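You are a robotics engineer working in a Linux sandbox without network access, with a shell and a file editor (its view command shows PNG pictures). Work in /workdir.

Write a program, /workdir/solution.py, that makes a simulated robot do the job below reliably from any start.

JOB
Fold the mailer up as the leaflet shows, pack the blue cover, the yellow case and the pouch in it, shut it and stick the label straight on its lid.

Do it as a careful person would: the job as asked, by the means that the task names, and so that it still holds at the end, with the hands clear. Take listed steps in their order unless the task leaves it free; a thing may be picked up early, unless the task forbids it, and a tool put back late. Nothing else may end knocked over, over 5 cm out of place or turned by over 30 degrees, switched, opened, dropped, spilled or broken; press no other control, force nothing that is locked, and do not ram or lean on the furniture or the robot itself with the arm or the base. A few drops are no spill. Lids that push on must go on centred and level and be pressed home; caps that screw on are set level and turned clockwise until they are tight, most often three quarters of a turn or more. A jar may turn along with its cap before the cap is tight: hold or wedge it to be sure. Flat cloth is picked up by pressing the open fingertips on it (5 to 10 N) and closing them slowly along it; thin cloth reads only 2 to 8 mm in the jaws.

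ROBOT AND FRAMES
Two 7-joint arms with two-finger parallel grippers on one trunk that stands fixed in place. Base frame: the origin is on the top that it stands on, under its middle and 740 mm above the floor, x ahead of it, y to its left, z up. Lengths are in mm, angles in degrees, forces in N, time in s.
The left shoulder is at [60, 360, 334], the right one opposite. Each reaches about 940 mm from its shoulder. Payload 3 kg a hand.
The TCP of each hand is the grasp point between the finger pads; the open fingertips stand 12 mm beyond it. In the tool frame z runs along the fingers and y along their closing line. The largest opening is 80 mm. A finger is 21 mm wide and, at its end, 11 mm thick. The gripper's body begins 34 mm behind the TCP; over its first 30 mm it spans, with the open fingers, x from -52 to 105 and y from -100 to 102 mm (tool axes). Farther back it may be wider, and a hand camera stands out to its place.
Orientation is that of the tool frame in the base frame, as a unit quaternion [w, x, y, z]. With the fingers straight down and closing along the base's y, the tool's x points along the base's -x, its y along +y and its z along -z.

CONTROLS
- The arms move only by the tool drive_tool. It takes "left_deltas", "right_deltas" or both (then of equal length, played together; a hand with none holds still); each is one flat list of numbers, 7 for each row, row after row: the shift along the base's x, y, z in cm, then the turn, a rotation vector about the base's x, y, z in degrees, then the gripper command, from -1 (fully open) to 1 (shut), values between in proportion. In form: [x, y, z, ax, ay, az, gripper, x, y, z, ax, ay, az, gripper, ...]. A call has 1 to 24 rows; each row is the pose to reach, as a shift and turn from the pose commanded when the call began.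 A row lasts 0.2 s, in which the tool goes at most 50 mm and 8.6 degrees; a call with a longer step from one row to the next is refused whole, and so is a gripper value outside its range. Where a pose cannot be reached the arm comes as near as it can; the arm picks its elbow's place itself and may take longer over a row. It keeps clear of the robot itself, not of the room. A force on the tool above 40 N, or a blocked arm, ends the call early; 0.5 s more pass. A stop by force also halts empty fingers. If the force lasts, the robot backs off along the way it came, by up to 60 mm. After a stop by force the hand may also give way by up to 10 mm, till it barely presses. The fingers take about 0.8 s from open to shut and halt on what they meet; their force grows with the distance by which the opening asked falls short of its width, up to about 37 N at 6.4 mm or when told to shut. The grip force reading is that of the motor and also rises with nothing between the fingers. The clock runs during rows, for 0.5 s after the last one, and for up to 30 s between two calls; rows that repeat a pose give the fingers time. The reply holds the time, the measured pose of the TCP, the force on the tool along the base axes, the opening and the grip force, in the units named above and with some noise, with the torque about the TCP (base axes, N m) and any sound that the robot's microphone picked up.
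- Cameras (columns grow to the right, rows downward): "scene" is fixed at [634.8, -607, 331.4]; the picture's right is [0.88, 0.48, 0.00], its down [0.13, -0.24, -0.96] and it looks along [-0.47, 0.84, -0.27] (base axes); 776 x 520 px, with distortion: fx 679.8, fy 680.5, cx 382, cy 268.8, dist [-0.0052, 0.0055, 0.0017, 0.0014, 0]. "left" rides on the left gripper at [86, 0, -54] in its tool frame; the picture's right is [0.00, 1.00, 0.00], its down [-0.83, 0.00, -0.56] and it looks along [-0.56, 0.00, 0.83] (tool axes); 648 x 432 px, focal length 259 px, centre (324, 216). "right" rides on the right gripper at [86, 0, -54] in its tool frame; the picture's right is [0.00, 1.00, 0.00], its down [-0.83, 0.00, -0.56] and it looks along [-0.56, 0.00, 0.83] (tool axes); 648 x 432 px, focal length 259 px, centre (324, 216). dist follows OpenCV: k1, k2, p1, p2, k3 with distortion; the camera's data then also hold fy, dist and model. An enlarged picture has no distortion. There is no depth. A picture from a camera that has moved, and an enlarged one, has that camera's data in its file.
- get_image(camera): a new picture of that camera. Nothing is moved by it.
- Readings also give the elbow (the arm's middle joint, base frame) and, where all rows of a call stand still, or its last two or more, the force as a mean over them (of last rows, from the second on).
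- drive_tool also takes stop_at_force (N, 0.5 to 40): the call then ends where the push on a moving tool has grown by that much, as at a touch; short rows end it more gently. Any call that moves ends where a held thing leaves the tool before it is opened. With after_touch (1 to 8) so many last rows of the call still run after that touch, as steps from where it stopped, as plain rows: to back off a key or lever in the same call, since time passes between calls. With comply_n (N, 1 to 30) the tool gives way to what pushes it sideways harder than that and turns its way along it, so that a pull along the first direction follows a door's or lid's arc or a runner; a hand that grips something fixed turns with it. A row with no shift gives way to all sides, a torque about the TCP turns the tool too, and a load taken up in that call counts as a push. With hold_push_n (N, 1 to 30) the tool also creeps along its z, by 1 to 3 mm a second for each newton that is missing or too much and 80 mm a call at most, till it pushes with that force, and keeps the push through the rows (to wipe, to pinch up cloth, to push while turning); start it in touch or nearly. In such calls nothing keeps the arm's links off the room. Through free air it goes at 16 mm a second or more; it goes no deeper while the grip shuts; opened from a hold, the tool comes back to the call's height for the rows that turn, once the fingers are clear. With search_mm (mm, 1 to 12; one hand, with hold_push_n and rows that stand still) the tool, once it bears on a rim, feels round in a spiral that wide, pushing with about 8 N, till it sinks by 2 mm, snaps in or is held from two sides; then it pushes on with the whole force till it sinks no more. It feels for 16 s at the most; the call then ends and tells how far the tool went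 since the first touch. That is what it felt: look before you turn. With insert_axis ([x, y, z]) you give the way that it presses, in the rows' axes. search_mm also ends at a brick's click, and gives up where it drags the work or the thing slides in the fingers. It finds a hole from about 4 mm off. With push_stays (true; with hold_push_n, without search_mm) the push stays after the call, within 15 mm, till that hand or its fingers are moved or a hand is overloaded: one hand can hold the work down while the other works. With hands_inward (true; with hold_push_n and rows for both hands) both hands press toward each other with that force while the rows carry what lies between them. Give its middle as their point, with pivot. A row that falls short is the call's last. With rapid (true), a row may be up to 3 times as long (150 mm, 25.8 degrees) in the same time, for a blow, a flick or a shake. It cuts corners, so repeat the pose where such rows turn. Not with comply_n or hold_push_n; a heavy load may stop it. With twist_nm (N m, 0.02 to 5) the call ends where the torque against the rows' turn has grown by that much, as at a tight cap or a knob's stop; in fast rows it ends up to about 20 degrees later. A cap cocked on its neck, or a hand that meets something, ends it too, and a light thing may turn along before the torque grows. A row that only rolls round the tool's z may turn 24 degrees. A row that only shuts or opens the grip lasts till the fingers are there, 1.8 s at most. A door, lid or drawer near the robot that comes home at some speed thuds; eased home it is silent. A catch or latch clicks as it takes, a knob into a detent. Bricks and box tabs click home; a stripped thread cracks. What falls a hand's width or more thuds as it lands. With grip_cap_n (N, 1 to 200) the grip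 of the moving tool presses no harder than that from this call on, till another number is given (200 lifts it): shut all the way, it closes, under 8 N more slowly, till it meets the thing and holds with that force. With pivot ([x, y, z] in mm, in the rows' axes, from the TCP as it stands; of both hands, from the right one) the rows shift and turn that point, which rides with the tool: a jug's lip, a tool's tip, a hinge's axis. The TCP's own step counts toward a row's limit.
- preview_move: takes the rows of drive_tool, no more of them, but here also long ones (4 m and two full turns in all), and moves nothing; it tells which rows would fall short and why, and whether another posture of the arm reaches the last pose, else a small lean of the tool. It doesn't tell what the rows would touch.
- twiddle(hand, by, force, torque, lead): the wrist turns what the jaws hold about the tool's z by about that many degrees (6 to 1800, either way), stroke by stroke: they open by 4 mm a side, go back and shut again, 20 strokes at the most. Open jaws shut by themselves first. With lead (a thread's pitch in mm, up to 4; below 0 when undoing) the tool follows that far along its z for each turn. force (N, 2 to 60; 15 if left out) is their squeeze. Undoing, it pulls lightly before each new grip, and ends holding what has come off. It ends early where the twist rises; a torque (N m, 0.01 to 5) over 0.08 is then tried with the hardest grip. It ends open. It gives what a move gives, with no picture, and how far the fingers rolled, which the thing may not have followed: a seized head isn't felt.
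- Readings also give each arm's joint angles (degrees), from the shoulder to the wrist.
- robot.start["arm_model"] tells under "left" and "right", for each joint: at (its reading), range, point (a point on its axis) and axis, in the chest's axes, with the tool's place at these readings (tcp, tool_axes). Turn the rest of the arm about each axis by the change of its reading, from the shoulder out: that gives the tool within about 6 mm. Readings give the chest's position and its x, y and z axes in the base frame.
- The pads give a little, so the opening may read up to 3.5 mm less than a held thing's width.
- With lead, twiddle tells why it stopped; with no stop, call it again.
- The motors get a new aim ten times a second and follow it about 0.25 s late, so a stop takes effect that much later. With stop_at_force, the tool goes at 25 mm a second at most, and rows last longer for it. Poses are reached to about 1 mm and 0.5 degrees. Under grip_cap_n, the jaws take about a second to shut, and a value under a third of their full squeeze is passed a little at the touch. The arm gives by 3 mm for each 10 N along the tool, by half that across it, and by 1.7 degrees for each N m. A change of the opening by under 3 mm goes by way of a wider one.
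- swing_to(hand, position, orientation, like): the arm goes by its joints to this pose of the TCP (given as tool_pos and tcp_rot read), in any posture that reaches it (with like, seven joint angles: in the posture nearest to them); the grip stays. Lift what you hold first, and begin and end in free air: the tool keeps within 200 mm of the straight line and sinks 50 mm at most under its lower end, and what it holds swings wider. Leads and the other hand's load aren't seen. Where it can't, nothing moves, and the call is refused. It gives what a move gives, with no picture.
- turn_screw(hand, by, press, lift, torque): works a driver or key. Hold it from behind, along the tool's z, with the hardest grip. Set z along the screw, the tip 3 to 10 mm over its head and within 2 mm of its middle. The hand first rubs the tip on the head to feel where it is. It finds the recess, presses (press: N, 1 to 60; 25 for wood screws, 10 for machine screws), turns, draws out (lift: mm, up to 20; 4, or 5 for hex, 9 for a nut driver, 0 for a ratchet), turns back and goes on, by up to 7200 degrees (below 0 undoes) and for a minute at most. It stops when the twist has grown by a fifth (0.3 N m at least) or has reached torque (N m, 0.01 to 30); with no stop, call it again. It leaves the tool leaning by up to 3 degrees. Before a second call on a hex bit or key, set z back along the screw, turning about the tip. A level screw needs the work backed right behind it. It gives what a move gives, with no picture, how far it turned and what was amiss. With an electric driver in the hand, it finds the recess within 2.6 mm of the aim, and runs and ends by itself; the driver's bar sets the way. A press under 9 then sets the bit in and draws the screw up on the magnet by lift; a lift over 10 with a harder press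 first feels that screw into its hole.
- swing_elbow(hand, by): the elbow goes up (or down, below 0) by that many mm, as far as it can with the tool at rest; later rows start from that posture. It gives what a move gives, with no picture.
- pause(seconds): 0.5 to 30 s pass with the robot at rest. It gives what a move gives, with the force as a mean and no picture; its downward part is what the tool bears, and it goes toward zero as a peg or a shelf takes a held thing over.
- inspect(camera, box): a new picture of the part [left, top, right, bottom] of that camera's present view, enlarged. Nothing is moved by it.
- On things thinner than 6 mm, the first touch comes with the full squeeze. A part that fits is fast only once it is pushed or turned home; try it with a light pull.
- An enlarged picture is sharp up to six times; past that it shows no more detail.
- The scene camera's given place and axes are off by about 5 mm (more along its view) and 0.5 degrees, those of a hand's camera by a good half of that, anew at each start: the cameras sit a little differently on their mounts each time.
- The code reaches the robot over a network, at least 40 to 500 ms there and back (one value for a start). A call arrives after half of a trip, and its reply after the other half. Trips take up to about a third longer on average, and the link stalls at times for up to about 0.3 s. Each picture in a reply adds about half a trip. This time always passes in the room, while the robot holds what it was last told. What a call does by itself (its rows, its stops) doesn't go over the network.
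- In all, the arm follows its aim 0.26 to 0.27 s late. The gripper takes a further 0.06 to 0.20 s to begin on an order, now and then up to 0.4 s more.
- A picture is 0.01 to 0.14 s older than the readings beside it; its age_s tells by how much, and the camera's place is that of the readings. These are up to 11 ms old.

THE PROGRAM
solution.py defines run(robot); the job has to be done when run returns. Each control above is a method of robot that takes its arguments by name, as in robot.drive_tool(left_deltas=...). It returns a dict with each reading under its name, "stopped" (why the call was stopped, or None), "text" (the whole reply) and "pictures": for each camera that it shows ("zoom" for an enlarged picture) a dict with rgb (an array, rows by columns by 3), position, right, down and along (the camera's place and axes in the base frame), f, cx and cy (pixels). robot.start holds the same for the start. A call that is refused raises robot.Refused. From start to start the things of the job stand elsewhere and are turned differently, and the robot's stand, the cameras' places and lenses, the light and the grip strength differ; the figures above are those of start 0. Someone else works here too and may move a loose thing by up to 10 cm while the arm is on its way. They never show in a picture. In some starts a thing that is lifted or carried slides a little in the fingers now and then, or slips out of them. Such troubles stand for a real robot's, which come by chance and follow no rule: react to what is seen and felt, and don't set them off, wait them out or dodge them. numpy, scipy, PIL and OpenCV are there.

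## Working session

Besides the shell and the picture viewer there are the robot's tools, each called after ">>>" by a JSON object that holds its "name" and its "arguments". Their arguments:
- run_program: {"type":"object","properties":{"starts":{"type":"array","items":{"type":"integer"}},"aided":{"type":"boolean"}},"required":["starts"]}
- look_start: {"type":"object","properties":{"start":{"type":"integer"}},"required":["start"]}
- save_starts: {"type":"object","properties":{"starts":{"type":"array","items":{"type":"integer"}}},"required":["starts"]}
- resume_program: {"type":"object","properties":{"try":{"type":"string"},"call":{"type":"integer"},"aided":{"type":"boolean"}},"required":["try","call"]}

Start 0 reads:
time: 0.0
left_tool_pos: [356.5, 536.5, 259.5]
left_tcp_rot: [0.0, 0.0, 1.0, 0.0]
left_wrist_force: [0.7, -0.1, 0.5]
left_moment: [0.03, 0.04, -0.01]
left_width: 80.0
left_gripper_force: 0.2
left_joint angles: [-34.8, -31.0, 4.3, 160.4, 2.8, 50.5, -33.0]
left_elbow: [-12.0, 302.4, 646.1]
right_tool_pos: [553.3, 101.8, 256.3]
right_tcp_rot: [0.0, 0.0, 1.0, 0.0]
right_wrist_force: [0.4, -0.7, 1.2]
right_moment: [-0.02, -0.01, -0.03]
right_width: 80.0
right_gripper_force: 0.0
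right_joint angles: [39.5, 26.2, 4.2, 93.5, -2.1, 60.4, 44.4]
right_elbow: [220.0, -216.1, 580.8]
chest position: [0.2, 0.2, 334.1]
chest axes: [[1.0, 0.0, 0.0], [0.0, 1.0, 0.0], [0.0, 0.0, 1.0]]
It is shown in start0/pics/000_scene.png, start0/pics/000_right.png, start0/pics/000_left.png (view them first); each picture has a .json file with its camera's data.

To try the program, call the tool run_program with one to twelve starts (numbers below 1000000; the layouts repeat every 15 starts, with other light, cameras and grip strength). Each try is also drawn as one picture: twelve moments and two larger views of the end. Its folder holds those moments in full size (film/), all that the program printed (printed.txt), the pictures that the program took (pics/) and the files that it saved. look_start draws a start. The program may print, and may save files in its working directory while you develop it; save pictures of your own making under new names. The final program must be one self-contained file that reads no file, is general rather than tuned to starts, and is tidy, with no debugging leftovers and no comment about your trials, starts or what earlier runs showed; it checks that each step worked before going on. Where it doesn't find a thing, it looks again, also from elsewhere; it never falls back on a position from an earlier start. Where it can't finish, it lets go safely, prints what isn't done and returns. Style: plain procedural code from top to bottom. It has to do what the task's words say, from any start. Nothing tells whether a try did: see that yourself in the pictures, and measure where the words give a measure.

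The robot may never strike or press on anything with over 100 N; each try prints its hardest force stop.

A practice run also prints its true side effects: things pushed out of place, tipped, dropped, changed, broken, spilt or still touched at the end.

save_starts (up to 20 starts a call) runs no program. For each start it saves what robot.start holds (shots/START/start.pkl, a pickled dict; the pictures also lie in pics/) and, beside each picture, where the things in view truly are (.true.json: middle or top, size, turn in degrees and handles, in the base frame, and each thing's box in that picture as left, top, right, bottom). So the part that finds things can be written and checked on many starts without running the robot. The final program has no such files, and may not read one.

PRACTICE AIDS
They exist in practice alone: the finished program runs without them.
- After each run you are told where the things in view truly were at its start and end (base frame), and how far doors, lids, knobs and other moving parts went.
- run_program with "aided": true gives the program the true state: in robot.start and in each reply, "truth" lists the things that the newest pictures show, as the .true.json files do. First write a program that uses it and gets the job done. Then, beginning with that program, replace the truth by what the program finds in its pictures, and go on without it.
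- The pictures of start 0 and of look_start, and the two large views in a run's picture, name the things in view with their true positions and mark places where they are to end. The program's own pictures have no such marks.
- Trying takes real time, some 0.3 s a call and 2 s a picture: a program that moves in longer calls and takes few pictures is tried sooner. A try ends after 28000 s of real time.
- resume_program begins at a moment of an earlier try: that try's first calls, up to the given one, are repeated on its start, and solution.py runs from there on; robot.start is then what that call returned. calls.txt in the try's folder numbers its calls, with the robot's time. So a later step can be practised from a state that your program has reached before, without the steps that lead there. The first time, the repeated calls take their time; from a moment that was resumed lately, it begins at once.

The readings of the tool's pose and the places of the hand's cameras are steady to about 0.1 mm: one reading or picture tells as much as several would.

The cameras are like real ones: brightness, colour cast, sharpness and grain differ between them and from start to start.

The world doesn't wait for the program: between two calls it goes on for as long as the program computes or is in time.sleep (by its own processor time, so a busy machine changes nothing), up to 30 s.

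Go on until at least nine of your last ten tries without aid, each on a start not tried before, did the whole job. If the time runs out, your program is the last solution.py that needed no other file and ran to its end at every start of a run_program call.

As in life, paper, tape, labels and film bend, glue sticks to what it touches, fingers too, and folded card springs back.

```bash
cd /workdir; ls -laR . | head -50; cat start0/pics/*.json; nproc; free -g
```

```text
.:
total 16
drwxr-xr-x  4 agent agent 4096 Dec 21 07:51 .
drwxr-xr-x 22 root  root  4096 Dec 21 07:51 ..
drwxr-xr-x  2 agent agent 4096 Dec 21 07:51 pics
drwxr-xr-x  3 agent agent 4096 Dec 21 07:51 start0

./pics:
total 8
drwxr-xr-x 2 agent agent 4096 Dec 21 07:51 .
drwxr-xr-x 4 agent agent 4096 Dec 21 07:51 ..

./start0:
total 12
drwxr-xr-x 3 agent agent 4096 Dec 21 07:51 .
drwxr-xr-x 4 agent agent 4096 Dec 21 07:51 ..
drwxr-xr-x 2 agent agent 4096 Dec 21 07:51 pics

./start0/pics:
total 1120
drwxr-xr-x 2 agent agent   4096 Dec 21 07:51 .
drwxr-xr-x 3 agent agent   4096 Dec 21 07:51 ..
-rw-r--r-- 1 agent agent    192 Jan  1  1970 000_left.json
-rw-r--r-- 1 agent agent 300693 Jan  1  1970 000_left.png
-rw-r--r-- 1 agent agent    193 Jan  1  1970 000_right.json
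-rw-r--r-- 1 agent agent 285109 Jan  1  1970 000_right.png
-rw-r--r-- 1 agent agent    272 Jan  1  1970 000_scene.json
-rw-r--r-- 1 agent agent 536509 Jan  1  1970 000_scene.png
{"position": [270.9, 536.9, 313.3], "right": [-0.0015, 1.0, 0.0001], "down": [0.8267, 0.0012, 0.5627], "along": [0.5627, 0.0009, -0.8267], "f": 258.6, "cx": 324.0, "cy": 216.0, "age_s": 0.039}{"position": [466.5, 102.0, 310.6], "right": [-0.0014, 1.0, -0.0001], "down": [0.8269, 0.0013, 0.5624], "along": [0.5624, 0.0007, -0.8269], "f": 258.6, "cx": 324.0, "cy": 216.0, "age_s": 0.043}{"position": [634.8, -607.0, 331.4], "right": [0.8751, 0.484, 0.0], "down": [0.1321, -0.2387, -0.9621], "along": [-0.4657, 0.8419, -0.2728], "f": 679.8, "cx": 382.0, "cy": 268.8, "fy": 680.5, "dist": [-0.0052, 0.0055, 0.0017, 0.0014, 0], "model": "radial", "age_s": 0.086}2
               total        used        free      shared  buff/cache   available
Mem:               3           0           3           0           0           3
Swap:              0           0           0
```

View /workdir/start0/pics/000_scene.png

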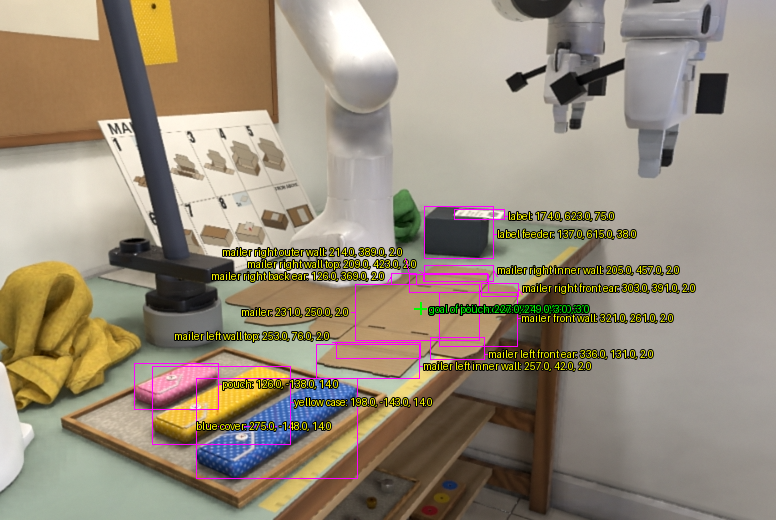

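View /workdir/start0/pics/000_right.png

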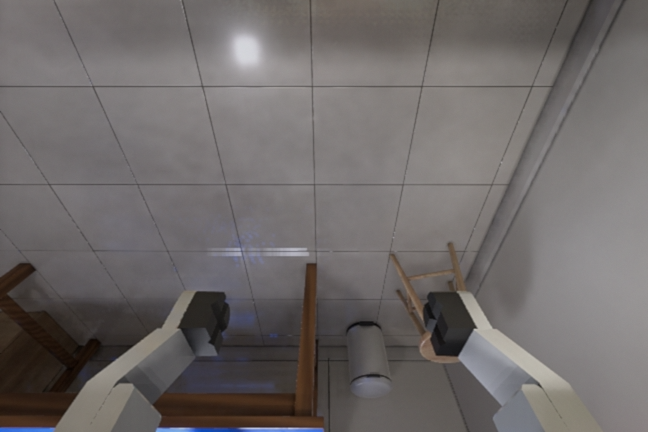

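View /workdir/start0/pics/000_left.png

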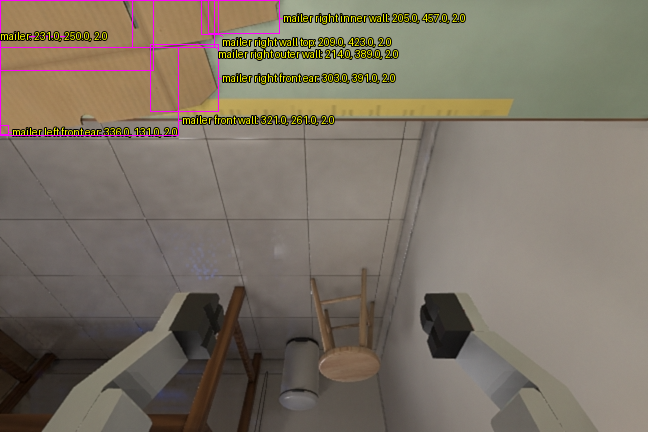

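>>> {"name": "save_starts", "arguments": {"starts": [0,1,2,3,4,5,6,7,8,9,10,11,12,13,14]}}

```text
shots/0: start.pkl, pics/000_scene.true.json, pics/000_right.true.json, pics/000_left.true.json
shots/1: start.pkl, pics/000_scene.true.json, pics/000_right.true.json, pics/000_left.true.json
shots/2: start.pkl, pics/000_scene.true.json, pics/000_right.true.json, pics/000_left.true.json
shots/3: start.pkl, pics/000_scene.true.json, pics/000_right.true.json, pics/000_left.true.json
shots/4: start.pkl, pics/000_scene.true.json, pics/000_right.true.json, pics/000_left.true.json
shots/5: start.pkl, pics/000_scene.true.json, pics/000_right.true.json, pics/000_left.true.json
shots/6: start.pkl, pics/000_scene.true.json, pics/000_right.true.json, pics/000_left.true.json
shots/7: start.pkl, pics/000_scene.true.json, pics/000_right.true.json, pics/000_left.true.json
shots/8: start.pkl, pics/000_scene.true.json, pics/000_right.true.json, pics/000_left.true.json
shots/9: start.pkl, pics/000_scene.true.json, pics/000_right.true.json, pics/000_left.true.json
shots/10: start.pkl, pics/000_scene.true.json, pics/000_right.true.json, pics/000_left.true.json
shots/11: start.pkl, pics/000_scene.true.json, pics/000_right.true.json, pics/000_left.true.json
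shots/12: start.pkl, pics/000_scene.true.json, pics/000_right.true.json, pics/000_left.true.json
shots/13: start.pkl, pics/000_scene.true.json, pics/000_right.true.json, pics/000_left.true.json
shots/14: start.pkl, pics/000_scene.true.json, pics/000_right.true.json, pics/000_left.true.json
```

```bash
cd /workdir; ls -R shots | head -40; cat shots/0/pics/*scene*.true.json; python3 -c "
import pickle
d=pickle.load(open('shots/0/start.pkl','rb'))
for k,v in d.items():
    if k=='pictures':
        for c,p in v.items(): print(c,{a:(b.shape if hasattr(b,'shape') and a=='rgb' else b) for a,b in p.items()})
    else: print(k,v)
"; pip list 2>/dev/null
```

```text
shots:
0
1
10
11
12
13
14
2
3
4
5
6
7
8
9

shots/0:
pics
start.pkl

shots/0/pics:
000_left.json
000_left.png
000_left.true.json
000_right.json
000_right.png
000_right.true.json
000_scene.json
000_scene.png
000_scene.true.json

shots/1:
pics
start.pkl

shots/1/pics:
000_left.json
000_left.png
000_left.true.json
{"time_s": 0.0, "things": [{"name": "mailer", "centre": [231.0, 250.0, 2.0], "size": [216.0, 118.0, 3.0], "yaw": 97.0, "tilt": 0, "foot_top_z": [0.0, 3.0], "box": [355, 284, 479, 340]}, {"name": "blue cover", "centre": [275.0, -148.0, 14.0], "size": [182.0, 50.0, 16.0], "yaw": -94.0, "tilt": 0, "foot_top_z": [6.0, 22.0], "box": [196, 378, 357, 478]}, {"name": "mailer inside", "top": [227.0, 249.0, 3.0], "size": [172.0, 91.0], "yaw": 97.0}, {"name": "yellow case", "centre": [198.0, -143.0, 14.0], "size": [150.0, 50.0, 16.0], "yaw": -94.0, "tilt": 0, "foot_top_z": [6.0, 22.0], "box": [152, 366, 290, 444]}, {"name": "pouch", "centre": [126.0, -138.0, 14.0], "size": [84.0, 42.0, 16.0], "yaw": -94.0, "tilt": 0, "foot_top_z": [6.0, 22.0], "box": [134, 363, 218, 409]}, {"name": "label", "centre": [174.0, 623.0, 75.0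], "size": [70.0, 90.0, 0.0], "yaw": 103.0, "tilt": 0, "foot_top_z": [74.0, 76.0], "box": [454, 209, 504, 219]}, {"name": "mailer right front ear", "centre": [303.0, 391.0, 2.0], "handles": [[297.0, 411.0, 2.0]], "moves": "turns", "axis": [0.99, 0.12, 0.0], "pivot": [309.0, 365.0, 2.0], "now": -0.0, "shut_open": [90.0, 0.0], "box": [481, 283, 518, 296]}, {"name": "mailer right inner wall", "centre": [205.0, 457.0, 2.0], "handles": [[202.0, 480.0, 2.0]], "moves": "turns", "axis": [0.99, 0.12, 0.0], "pivot": [209.0, 426.0, 2.0], "now": 0.0, "shut_open": [90.0, 0.0], "box": [424, 265, 493, 281]}, {"name": "mailer right wall top", "centre": [209.0, 423.0, 2.0], "moves": "turns", "axis": [0.99, 0.12, 0.0], "pivot": [210.0, 420.0, 2.0], "now": 0.0, "shut_open": [90.0, 0.0], "box": [423, 273, 487, 281]}, {"name": "label feeder", "centre": [137.0, 615.0, 38.0], "size": [120.0, 118.0, 75.0], "yaw": 103.0, "tilt": 0, "foot_top_z": [0.0, 75.0], "box": [424, 206, 493, 258]}, {"name": "mailer right outer wall", "centre": [214.0, 389.0, 2.0], "moves": "turns", "axis": [0.99, 0.12, 0.0], "pivot": [218.0, 357.0, 2.0], "now": -0.0, "shut_open": [90.0, 0.0], "box": [409, 274, 488, 292]}, {"name": "mailer left front ear", "centre": [336.0, 131.0, 2.0], "handles": [[335.0, 110.0, 2.0]], "moves": "turns", "axis": [-0.99, -0.12, 0.0], "pivot": [335.0, 157.0, 2.0], "now": -0.0, "shut_open": [90.0, 0.0], "box": [430, 337, 484, 359]}, {"name": "mailer front wall", "centre": [321.0, 261.0, 2.0], "moves": "turns", "axis": [0.12, -0.99, 0.0], "pivot": [290.0, 257.0, 2.0], "now": 0.0, "shut_open": [90.0, 0.0], "box": [439, 292, 517, 346]}, {"name": "mailer right back ear", "centre": [126.0, 369.0, 2.0], "handles": [[128.0, 390.0, 2.0]], "moves": "turns", "axis": [0.99, 0.12, 0.0], "pivot": [127.0, 342.0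, 2.0], "now": 0.0, "shut_open": [90.0, 0.0], "box": [391, 273, 416, 284]}, {"name": "mailer left wall top", "centre": [253.0, 76.0, 2.0], "moves": "turns", "axis": [-0.99, -0.12, 0.0], "pivot": [252.0, 80.0, 2.0], "now": 0.0, "shut_open": [90.0, 0.0], "box": [336, 342, 420, 358]}, {"name": "mailer left inner wall", "centre": [257.0, 42.0, 2.0], "handles": [[260.0, 19.0, 2.0]], "moves": "turns", "axis": [-0.99, -0.12, 0.0], "pivot": [253.0, 73.0, 2.0], "now": 0.0, "shut_open": [90.0, 0.0], "box": [316, 344, 419, 378]}]}stopped None
text time: 0.0
left_tool_pos: [356.5, 536.5, 259.5]
left_tcp_rot: [0.0, 0.0, 1.0, 0.0]
left_wrist_force: [0.7, -0.1, 0.5]
left_moment: [0.03, 0.04, -0.01]
left_width: 80.0
left_gripper_force: 0.2
left_joint angles: [-34.8, -31.0, 4.3, 160.4, 2.8, 50.5, -33.0]
left_elbow: [-12.0, 302.4, 646.1]
right_tool_pos: [553.3, 101.8, 256.3]
right_tcp_rot: [0.0, 0.0, 1.0, 0.0]
right_wrist_force: [0.4, -0.7, 1.2]
right_moment: [-0.02, -0.01, -0.03]
right_width: 80.0
right_gripper_force: 0.0
right_joint angles: [39.5, 26.2, 4.2, 93.5, -2.1, 60.4, 44.4]
right_elbow: [220.0, -216.1, 580.8]
chest position: [0.2, 0.2, 334.1]
chest axes: [[1.0, 0.0, 0.0], [0.0, 1.0, 0.0], [0.0, 0.0, 1.0]]
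time 0.0
left_tool_pos [356.5, 536.5, 259.5]
left_tcp_rot [0.0, 0.0, 1.0, 0.0]
left_wrist_force [0.7, -0.1, 0.5]
left_moment [0.03, 0.04, -0.01]
left_width 80.0
left_gripper_force 0.2
left_joint angles [-34.8, -31.0, 4.3, 160.4, 2.8, 50.5, -33.0]
left_elbow [-12.0, 302.4, 646.1]
right_tool_pos [553.3, 101.8, 256.3]
right_tcp_rot [0.0, 0.0, 1.0, 0.0]
right_wrist_force [0.4, -0.7, 1.2]
right_moment [-0.02, -0.01, -0.03]
right_width 80.0
right_gripper_force 0.0
right_joint angles [39.5, 26.2, 4.2, 93.5, -2.1, 60.4, 44.4]
right_elbow [220.0, -216.1, 580.8]
chest position [0.2, 0.2, 334.1]
chest axes [[1.0, 0.0, 0.0], [0.0, 1.0, 0.0], [0.0, 0.0, 1.0]]
scene {'position': array([ 634.8, -607. ,  331.4]), 'right': array([0.8751, 0.484 , 0.    ]), 'down': array([ 0.1321, -0.2387, -0.9621]), 'along': array([-0.4657,  0.8419, -0.2728]), 'f': 679.8, 'cx': 382.0, 'cy': 268.8, 'fy': 680.5, 'dist': array([-0.0052,  0.0055,  0.0017,  0.0014,  0.    ]), 'model': 'radial', 'age_s': 0.086, 'rgb': (520, 776, 3)}
right {'position': array([466.5, 102. , 310.6]), 'right': array([-1.4e-03,  1.0e+00, -1.0e-04]), 'down': array([0.8269, 0.0013, 0.5624]), 'along': array([ 5.624e-01,  7.000e-04, -8.269e-01]), 'f': 258.6, 'cx': 324.0, 'cy': 216.0, 'age_s': 0.043, 'rgb': (432, 648, 3)}
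left {'position': array([270.9, 536.9, 313.3]), 'right': array([-1.5e-03,  1.0e+00,  1.0e-04]), 'down': array([0.8267, 0.0012, 0.5627]), 'along': array([ 0.5627,  0.0009, -0.8267]), 'f': 258.6, 'cx': 324.0, 'cy': 216.0, 'age_s': 0.039, 'rgb': (432, 648, 3)}
arm_model {'left': {'at': [-34.8, -30.96, 4.26, 160.44, 2.85, 50.48, -32.96], 'range': [[-164.0, 164.0], [-99.0, 99.0], [-164.0, 164.0], [6.0, 174.0], [-164.0, 164.0], [-33.0, 179.0], [-209.0, 119.0]], 'point': [[60.0, 360.0, 0.0], [60.0, 360.0, 0.0], [-73.5, 267.2, 271.0], [-12.0, 302.5, 313.3], [282.7, 488.7, 132.6], [282.7, 488.7, 132.6], [356.6, 536.6, 25.6]], 'axis': [[0.0, 0.0, -1.0], [-0.5708, 0.8211, 0.0], [0.4224, 0.2936, -0.8576], [-0.5169, 0.8552, 0.0382], [-0.6473, -0.4196, 0.6363], [-0.544, 0.8391, -0.0001], [-0.0001, 0.0, 1.0]], 'slides': [False, False, False, False, False, False, False], 'tcp': [356.6, 536.6, -74.4], 'tool_axes': [[-1.0, 0.0, -0.0001], [0.0, 1.0, 0.0], [0.0001, 0.0, -1.0]]}, 'right': {'at': [39.53, 26.15, 4.22, 93.55, -2.14, 60.37, 44.37], 'range': [[-164.0, 164.0], [-99.0, 99.0], [-164.0, 164.0], [6.0, 174.0], [-164.0, 164.0], [-33.0, 179.0], [-209.0, 119.0]], 'point': [[60.0, -360.0, 0.0], [60.0, -360.0, 0.0], [167.4, -271.4, 283.7], [220.5, -219.7, 247.4], [490.4, 40.1, 129.3], [490.4, 40.1, 129.3], [553.3, 101.6, 22.3]], 'axis': [[0.0, 0.0, 1.0], [-0.6365, 0.7713, 0.0], [0.34, 0.2805, 0.8976], [-0.6857, 0.7272, 0.0324], [0.6214, 0.6079, -0.4943], [-0.6993, 0.7148, 0.0], [0.0001, 0.0001, -1.0]], 'slides': [False, False, False, False, False, False, False], 'tcp': [553.3, 101.6, -77.7], 'tool_axes': [[-1.0, 0.0, -0.0001], [0.0, 1.0, 0.0001], [0.0001, 0.0001, -1.0]]}}
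```

```bash
cd /workdir; python3 - <<'E'
import json,pickle
for s in range(15):
    T={}
    for c in ['scene','left','right']:
        for t in json.load(open(f'shots/{s}/pics/000_{c}.true.json'))['things']: T[t['name']]=t
    d=pickle.load(open(f'shots/{s}/start.pkl','rb'))
    print('---',s,d['left_tool_pos'],d['right_tool_pos'],d['chest position'],d['pictures']['scene']['position'],d['pictures']['scene']['along'], d['pictures']['scene']['f'],d['pictures']['left']['f'])
    for n in ['mailer','mailer inside','blue cover','yellow case','pouch','label','label feeder']:
        t=T.get(n)
        if t: print('  ',n,t.get('centre',t.get('top')),t['size'],t['yaw'])
    print('  ',[n for n in T if n not in ['mailer','mailer inside','blue cover','yellow case','pouch','label','label feeder'] and not n.startswith('mailer')], len(T))
E
python3 - <<'E'
from PIL import Image
ims=[Image.open(f'/workdir/shots/{s}/pics/000_scene.png') for s in range(15)]
for k in range(0,15,6):
    W=Image.new('RGB',(776*2,520*3))
    for i,im in enumerate(ims[k:k+6]): W.paste(im,((i%2)*776,(i//2)*520))
    W.save(f'/tmp/m{k}.png')
E
python3 -c "import sys; print(sys.version)"; python3 -m pip list 2>/dev/null; which gcc g++ cc
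```

```text
--- 0 [356.5, 536.5, 259.5] [553.3, 101.8, 256.3] [0.2, 0.2, 334.1] [ 634.8 -607.   331.4] [-0.4657  0.8419 -0.2728] 679.8 258.6
   mailer [231.0, 250.0, 2.0] [216.0, 118.0, 3.0] 97.0
   mailer inside [227.0, 249.0, 3.0] [172.0, 91.0] 97.0
   blue cover [275.0, -148.0, 14.0] [182.0, 50.0, 16.0] -94.0
   yellow case [198.0, -143.0, 14.0] [150.0, 50.0, 16.0] -94.0
   pouch [126.0, -138.0, 14.0] [84.0, 42.0, 16.0] -94.0
   label [174.0, 623.0, 75.0] [70.0, 90.0, 0.0] 103.0
   label feeder [137.0, 615.0, 38.0] [120.0, 118.0, 75.0] 103.0
   [] 16
--- 1 [395.6, 530.0, 266.5] [578.4, 16.9, 303.0] [0.0, 0.1, 333.8] [ 663.3 -475.8  651.5] [-0.5003  0.6296 -0.5943] 678.4 258.6
   mailer [221.0, 233.0, 2.0] [216.0, 118.0, 3.0] 92.0
   mailer inside [217.0, 232.0, 3.0] [172.0, 91.0] 92.0
   blue cover [115.0, -141.0, 14.0] [182.0, 50.0, 16.0] 93.0
   yellow case [191.0, -138.0, 14.0] [150.0, 50.0, 16.0] 93.0
   pouch [264.0, -134.0, 14.0] [84.0, 42.0, 16.0] 93.0
   label [236.0, 634.0, 75.0] [70.0, 90.0, 0.0] 101.0
   label feeder [198.0, 627.0, 38.0] [120.0, 118.0, 75.0] 101.0
   [] 14
--- 2 [513.3, 433.3, 313.0] [694.2, -359.9, 240.7] [0.1, -0.1, 334.1] [ 675.9 -863.2  338. ] [-0.355   0.9126 -0.2028] 708.3 258.6
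   mailer [275.0, 225.0, 2.0] [216.0, 118.0, 3.0] 102.0
   mailer inside [271.0, 224.0, 3.0] [172.0, 91.0] 102.0
   blue cover [180.0, -182.0, 14.0] [182.0, 50.0, 16.0] 89.0
   yellow case [257.0, -183.0, 14.0] [150.0, 50.0, 16.0] 89.0
   pouch [330.0, -184.0, 14.0] [84.0, 42.0, 16.0] 89.0
   label [286.0, 633.0, 75.0] [70.0, 90.0, 0.0] 123.0
   label feeder [254.0, 612.0, 38.0] [120.0, 118.0, 75.0] 123.0
   [] 12
--- 3 [323.5, 401.3, 324.5] [652.6, 47.2, 286.4] [-0.0, 0.2, 334.1] [ 861.7 -436.6  436. ] [-0.6824  0.6384 -0.3561] 708.3 258.6
   mailer [197.0, 250.0, 2.0] [216.0, 118.0, 3.0] 84.0
   mailer inside [193.0, 250.0, 3.0] [172.0, 91.0] 84.0
   blue cover [135.0, -125.0, 14.0] [182.0, 50.0, 16.0] 89.0
   yellow case [212.0, -126.0, 14.0] [150.0, 50.0, 16.0] 89.0
   pouch [285.0, -126.0, 14.0] [84.0, 42.0, 16.0] 89.0
   label [187.0, 628.0, 75.0] [70.0, 90.0, 0.0] 117.0
   label feeder [153.0, 611.0, 38.0] [120.0, 118.0, 75.0] 117.0
   [] 15
--- 4 [459.7, 428.0, 318.1] [484.9, 21.7, 255.5] [0.0, 0.2, 334.2] [ 463.8 -733.8  389.8] [-0.2065  0.9187 -0.3365] 629.0 258.6
   mailer [219.0, 200.0, 2.0] [216.0, 118.0, 3.0] 59.0
   mailer inside [216.0, 202.0, 3.0] [172.0, 91.0] 59.0
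   blue cover [314.0, -185.0, 14.0] [182.0, 50.0, 16.0] -93.0
   yellow case [237.0, -181.0, 14.0] [150.0, 50.0, 16.0] -93.0
   pouch [164.0, -178.0, 14.0] [84.0, 42.0, 16.0] -93.0
   label [248.0, 559.0, 75.0] [70.0, 90.0, 0.0] 105.0
   label feeder [211.0, 549.0, 38.0] [120.0, 118.0, 75.0] 105.0
   ['order tray'] 16
--- 5 [386.5, 495.3, 238.0] [638.7, 21.3, 256.1] [-0.1, 0.0, 334.0] [ 726.2 -603.3  314.7] [-0.592   0.7774 -0.2126] 708.3 258.6
   mailer [220.0, 238.0, 2.0] [216.0, 118.0, 3.0] 102.0
   mailer inside [217.0, 237.0, 3.0] [172.0, 91.0] 102.0
   blue cover [107.0, -162.0, 14.0] [182.0, 50.0, 16.0] 90.0
   yellow case [184.0, -163.0, 14.0] [150.0, 50.0, 16.0] 90.0
   pouch [257.0, -163.0, 14.0] [84.0, 42.0, 16.0] 90.0
   label [231.0, 586.0, 75.0] [70.0, 90.0, 0.0] 60.0
   label feeder [198.0, 605.0, 38.0] [120.0, 118.0, 75.0] 60.0
   [] 15
--- 6 [397.6, 476.6, 344.7] [587.0, 109.1, 262.8] [-0.1, 0.1, 333.9] [ 536.8 -534.9  649.3] [-0.3711  0.6816 -0.6307] 647.1 258.6
   mailer [218.0, 275.0, 2.0] [216.0, 118.0, 3.0] 71.0
   mailer inside [214.0, 277.0, 3.0] [172.0, 91.0] 71.0
   blue cover [127.0, -148.0, 14.0] [182.0, 50.0, 16.0] 87.0
   yellow case [204.0, -151.0, 14.0] [150.0, 50.0, 16.0] 87.0
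   pouch [277.0, -155.0, 14.0] [84.0, 42.0, 16.0] 87.0
   label [240.0, 579.0, 75.0] [70.0, 90.0, 0.0] 66.0
   label feeder [205.0, 595.0, 38.0] [120.0, 118.0, 75.0] 66.0
   [] 14
--- 7 [361.1, 412.2, 317.3] [694.4, -360.2, 240.8] [-0.1, -0.1, 334.0] [ 688.6 -802.4  557.7] [-0.4156  0.7956 -0.4409] 708.3 258.6
   mailer [210.0, 211.0, 2.0] [216.0, 118.0, 3.0] 92.0
   mailer inside [206.0, 211.0, 3.0] [172.0, 91.0] 92.0
   blue cover [175.0, -166.0, 14.0] [182.0, 50.0, 16.0] 78.0
   yellow case [250.0, -182.0, 14.0] [150.0, 50.0, 16.0] 78.0
   pouch [322.0, -197.0, 14.0] [84.0, 42.0, 16.0] 78.0
   label [248.0, 551.0, 75.0] [70.0, 90.0, 0.0] 97.0
   label feeder [210.0, 546.0, 38.0] [120.0, 118.0, 75.0] 97.0
   [] 14
--- 8 [381.0, 422.5, 314.4] [554.4, 79.2, 250.5] [0.0, -0.1, 334.1] [ 569.  -460.1  706.7] [-0.4454  0.6425 -0.6235] 529.3 258.6
   mailer [242.0, 245.0, 2.0] [216.0, 118.0, 3.0] 103.0
   mailer inside [238.0, 244.0, 3.0] [172.0, 91.0] 103.0
   blue cover [115.0, -142.0, 14.0] [182.0, 50.0, 16.0] 95.0
   yellow case [192.0, -134.0, 14.0] [150.0, 50.0, 16.0] 95.0
   pouch [264.0, -128.0, 14.0] [84.0, 42.0, 16.0] 95.0
   label [148.0, 624.0, 75.0] [70.0, 90.0, 0.0] 63.0
   [] 16
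--- 9 [412.3, 530.2, 250.8] [476.9, 88.9, 273.1] [0.1, -0.0, 334.0] [ 725.2 -567.8  389. ] [-0.5385  0.7778 -0.3243] 708.3 258.6
   mailer [244.0, 242.0, 2.0] [216.0, 118.0, 3.0] 92.0
   mailer inside [240.0, 242.0, 3.0] [172.0, 91.0] 92.0
   blue cover [112.0, -153.0, 14.0] [182.0, 50.0, 16.0] 89.0
   yellow case [189.0, -154.0, 14.0] [150.0, 50.0, 16.0] 89.0
   pouch [262.0, -155.0, 14.0] [84.0, 42.0, 16.0] 89.0
   label [241.0, 575.0, 75.0] [70.0, 90.0, 0.0] 90.0
   label feeder [203.0, 575.0, 38.0] [120.0, 118.0, 75.0] 90.0
   [] 16
--- 10 [367.3, 459.0, 322.6] [586.5, 83.1, 280.2] [0.0, 0.0, 333.9] [ 863.7 -418.7  410.9] [-0.7151  0.6001 -0.3584] 708.3 258.6
   mailer [229.0, 233.0, 2.0] [216.0, 118.0, 3.0] 96.0
   mailer inside [225.0, 233.0, 3.0] [172.0, 91.0] 96.0
   blue cover [265.0, -143.0, 14.0] [182.0, 50.0, 16.0] -88.0
   yellow case [188.0, -146.0, 14.0] [150.0, 50.0, 16.0] -88.0
   pouch [115.0, -149.0, 14.0] [84.0, 42.0, 16.0] -88.0
   label [162.0, 624.0, 75.0] [70.0, 90.0, 0.0] 98.0
   label feeder [125.0, 619.0, 38.0] [120.0, 118.0, 75.0] 98.0
   [] 16
--- 11 [449.7, 481.0, 300.9] [617.8, 78.4, 279.9] [0.2, 0.0, 334.1] [ 813.6 -453.5  467. ] [-0.6403  0.6704 -0.3749] 694.4 258.6
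   mailer [254.0, 264.0, 2.0] [216.0, 118.0, 3.0] 91.0
   mailer inside [250.0, 263.0, 3.0] [172.0, 91.0] 91.0
   blue cover [135.0, -120.0, 14.0] [182.0, 50.0, 16.0] 88.0
   yellow case [212.0, -122.0, 14.0] [150.0, 50.0, 16.0] 88.0
   pouch [285.0, -124.0, 14.0] [84.0, 42.0, 16.0] 88.0
   label [233.0, 601.0, 75.0] [70.0, 90.0, 0.0] 101.0
   label feeder [196.0, 594.0, 38.0] [120.0, 118.0, 75.0] 101.0
   [] 14
--- 12 [417.0, 467.0, 242.4] [550.8, 26.2, 276.6] [-0.0, -0.1, 333.9] [ 719.9 -542.7  458.1] [-0.5814  0.7255 -0.3683] 683.9 258.6
   mailer [209.0, 259.0, 2.0] [216.0, 118.0, 3.0] 81.0
   mailer inside [205.0, 259.0, 3.0] [172.0, 91.0] 81.0
   blue cover [170.0, -76.0, 14.0] [182.0, 50.0, 16.0] -1.0
   yellow case [168.0, -153.0, 14.0] [150.0, 50.0, 16.0] -1.0
   pouch [167.0, -226.0, 14.0] [84.0, 42.0, 16.0] -1.0
   label [222.0, 616.0, 75.0] [70.0, 90.0, 0.0] 68.0
   label feeder [187.0, 631.0, 38.0] [120.0, 118.0, 75.0] 68.0
   [] 15
--- 13 [362.7, 448.1, 311.4] [558.3, 41.1, 336.0] [0.1, 0.1, 334.2] [ 1198.5 -1712.3   633.6] [-0.4347  0.8695 -0.2347] 708.3 258.6
   mailer [256.0, 202.0, 2.0] [216.0, 118.0, 3.0] 99.0
   mailer inside [252.0, 202.0, 3.0] [172.0, 91.0] 99.0
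   blue cover [108.0, -155.0, 14.0] [182.0, 50.0, 16.0] 82.0
   yellow case [184.0, -166.0, 14.0] [150.0, 50.0, 16.0] 82.0
   pouch [256.0, -176.0, 14.0] [84.0, 42.0, 16.0] 82.0
   label [243.0, 623.0, 75.0] [70.0, 90.0, 0.0] 67.0
   label feeder [208.0, 637.0, 38.0] [120.0, 118.0, 75.0] 67.0
   [] 16
--- 14 [326.7, 446.6, 320.2] [603.1, 63.7, 250.0] [-0.1, -0.0, 334.0] [ 725.2 -528.6  407.2] [-0.615   0.7121 -0.3387] 708.3 258.6
   mailer [244.0, 265.0, 2.0] [216.0, 118.0, 3.0] 83.0
   mailer inside [240.0, 265.0, 3.0] [172.0, 91.0] 83.0
   blue cover [178.0, -57.0, 14.0] [182.0, 50.0, 16.0] -1.0
   yellow case [176.0, -134.0, 14.0] [150.0, 50.0, 16.0] -1.0
   pouch [175.0, -207.0, 14.0] [84.0, 42.0, 16.0] -1.0
   label [182.0, 613.0, 75.0] [70.0, 90.0, 0.0] 68.0
   label feeder [147.0, 627.0, 38.0] [120.0, 118.0, 75.0] 68.0
   [] 16
3.13.15 (main, Aug  5 2026, 12:25:43) [GCC 15.3.0]which: no gcc in (/usr/local/sbin:/usr/local/bin:/usr/sbin:/usr/bin:/sbin:/bin)
which: no g++ in (/usr/local/sbin:/usr/local/bin:/usr/sbin:/usr/bin:/sbin:/bin)
which: no cc in (/usr/local/sbin:/usr/local/bin:/usr/sbin:/usr/bin:/sbin:/bin)
```

View /tmp/m0.png

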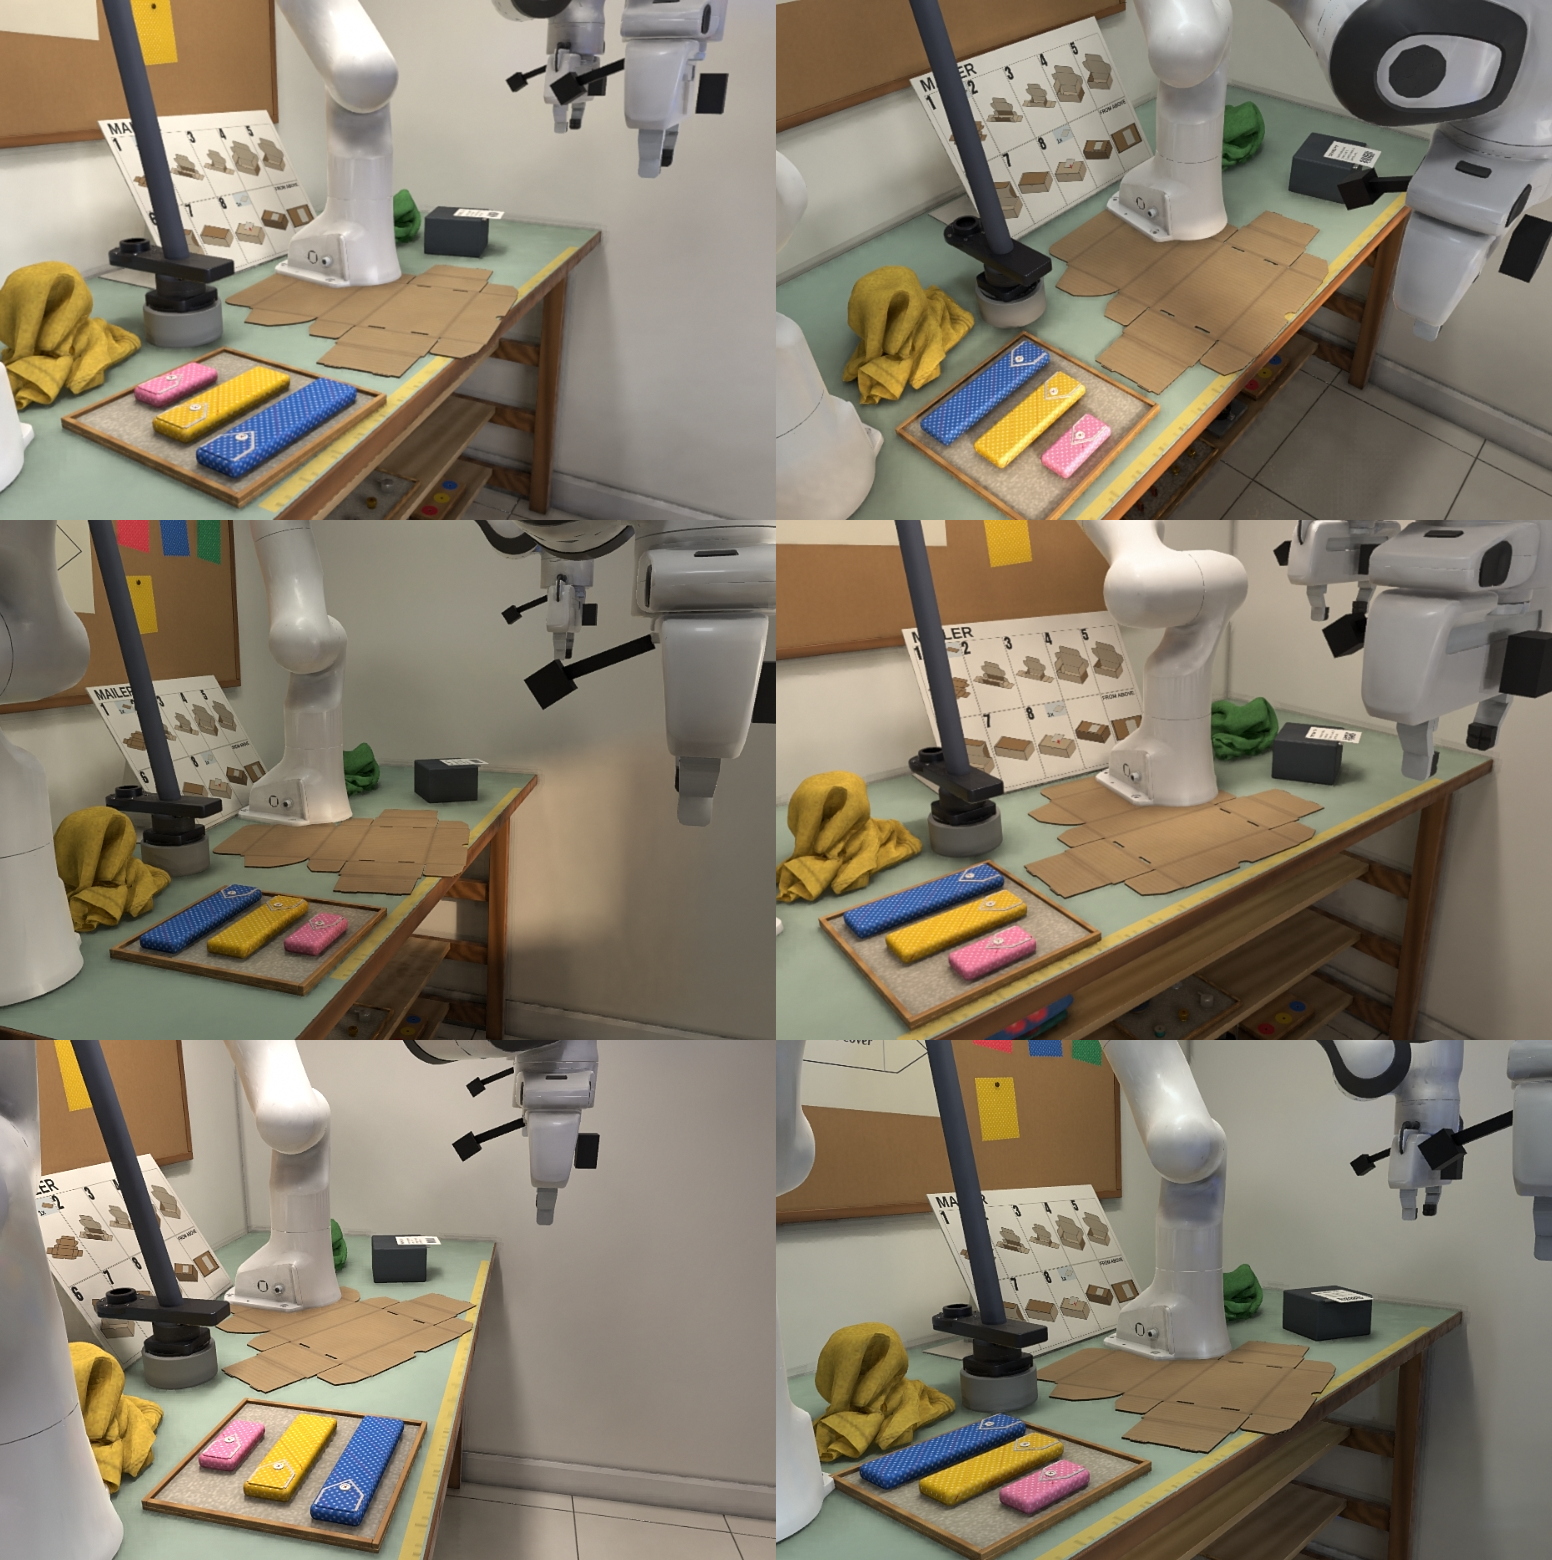

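View /tmp/m6.png

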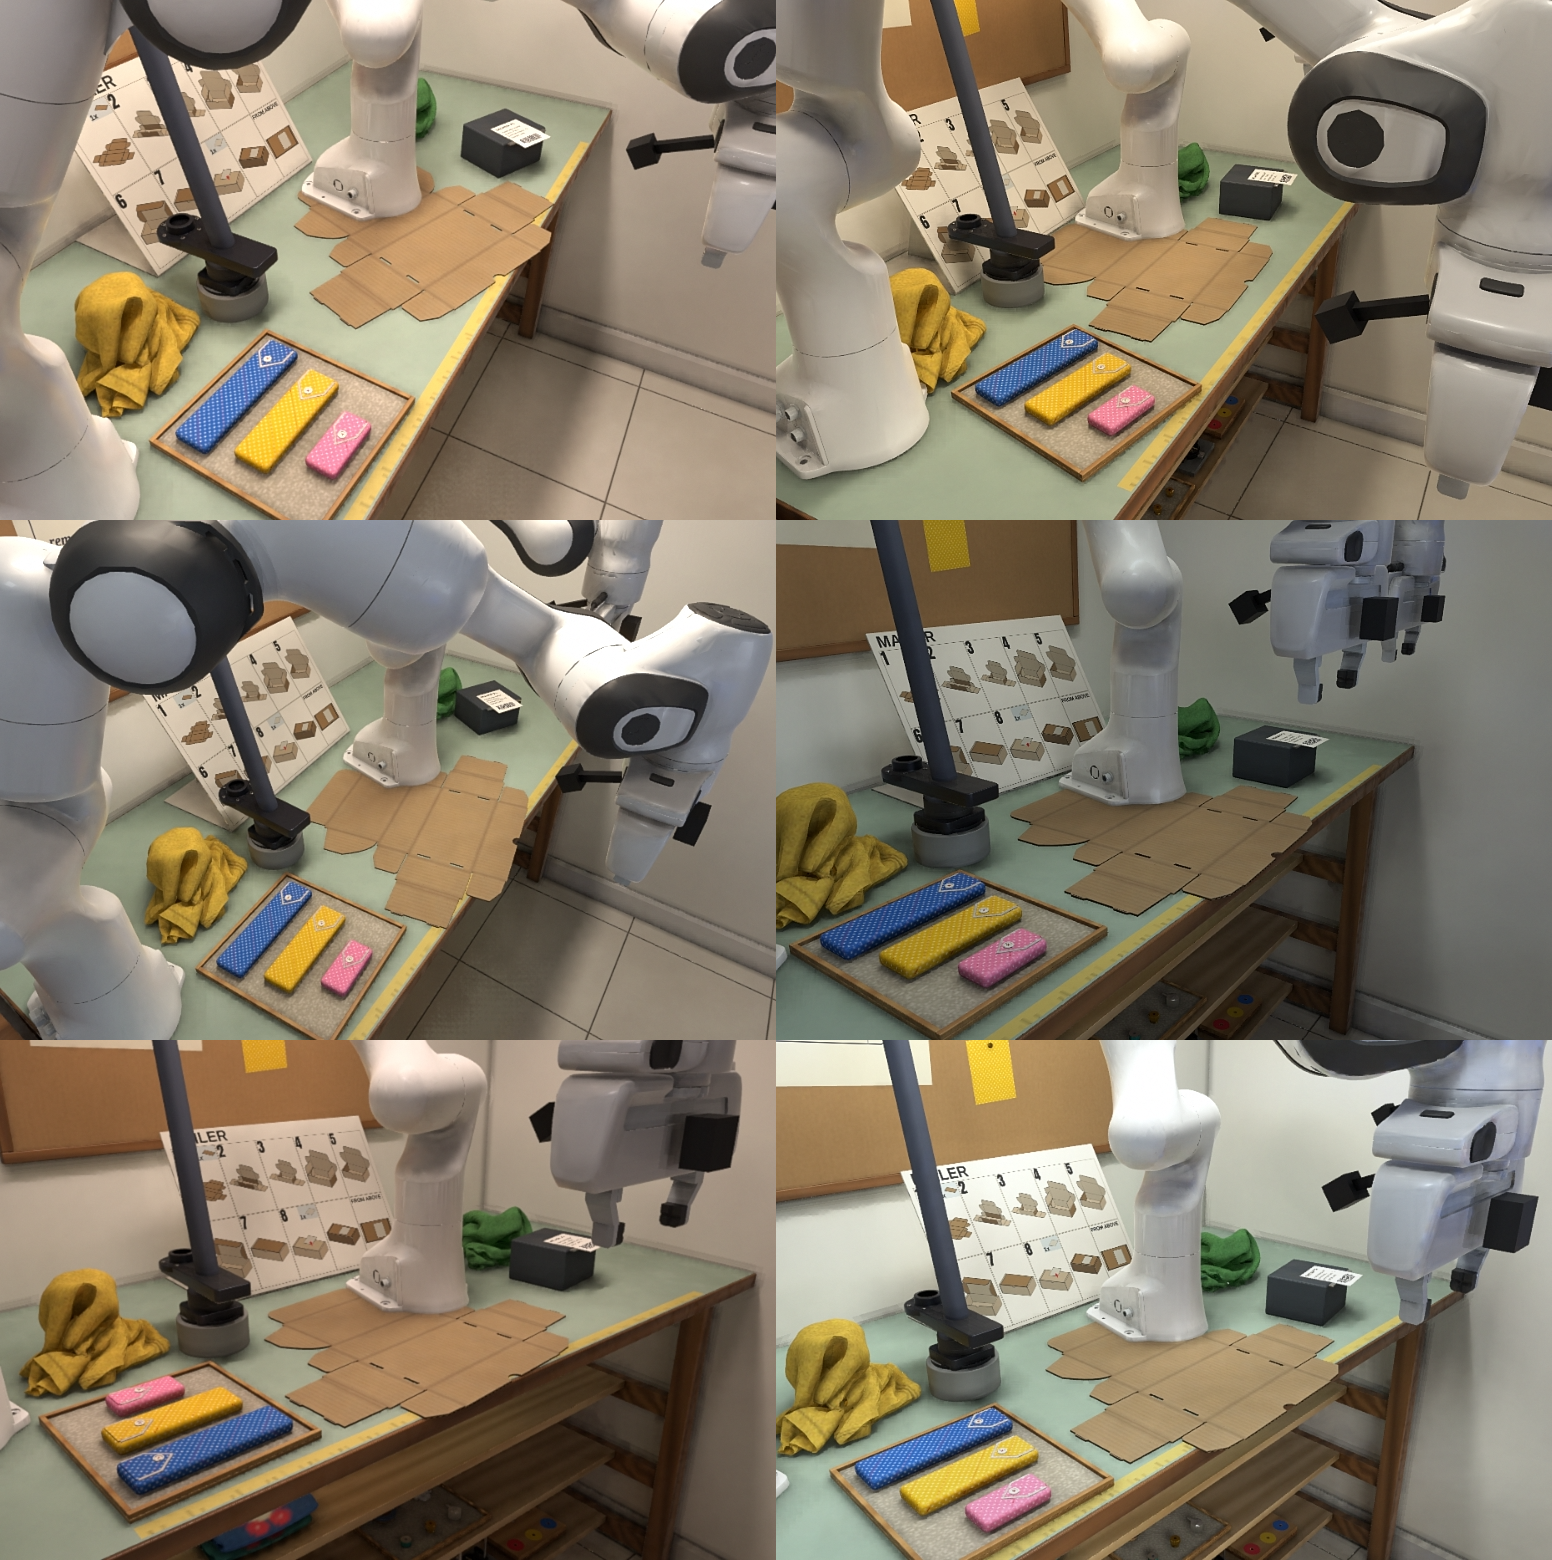

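```bash
cd /workdir; cat > solution.py <<'E'
import numpy as np
from PIL import Image
def run(robot):
    print(robot.start.get('truth'))
    for i,b in enumerate([[130,20,390,194],[130,50,260,137],[230,10,360,97],[170,140,300,227],[260,90,390,177],[270,190,560,400],[500,120,630,207]]):
        r=robot.inspect(camera='scene',box=b)
        print(r['text'][:100], r['pictures'].keys(), r['pictures']['zoom']['rgb'].shape)
E
```

```text
(no output)
```

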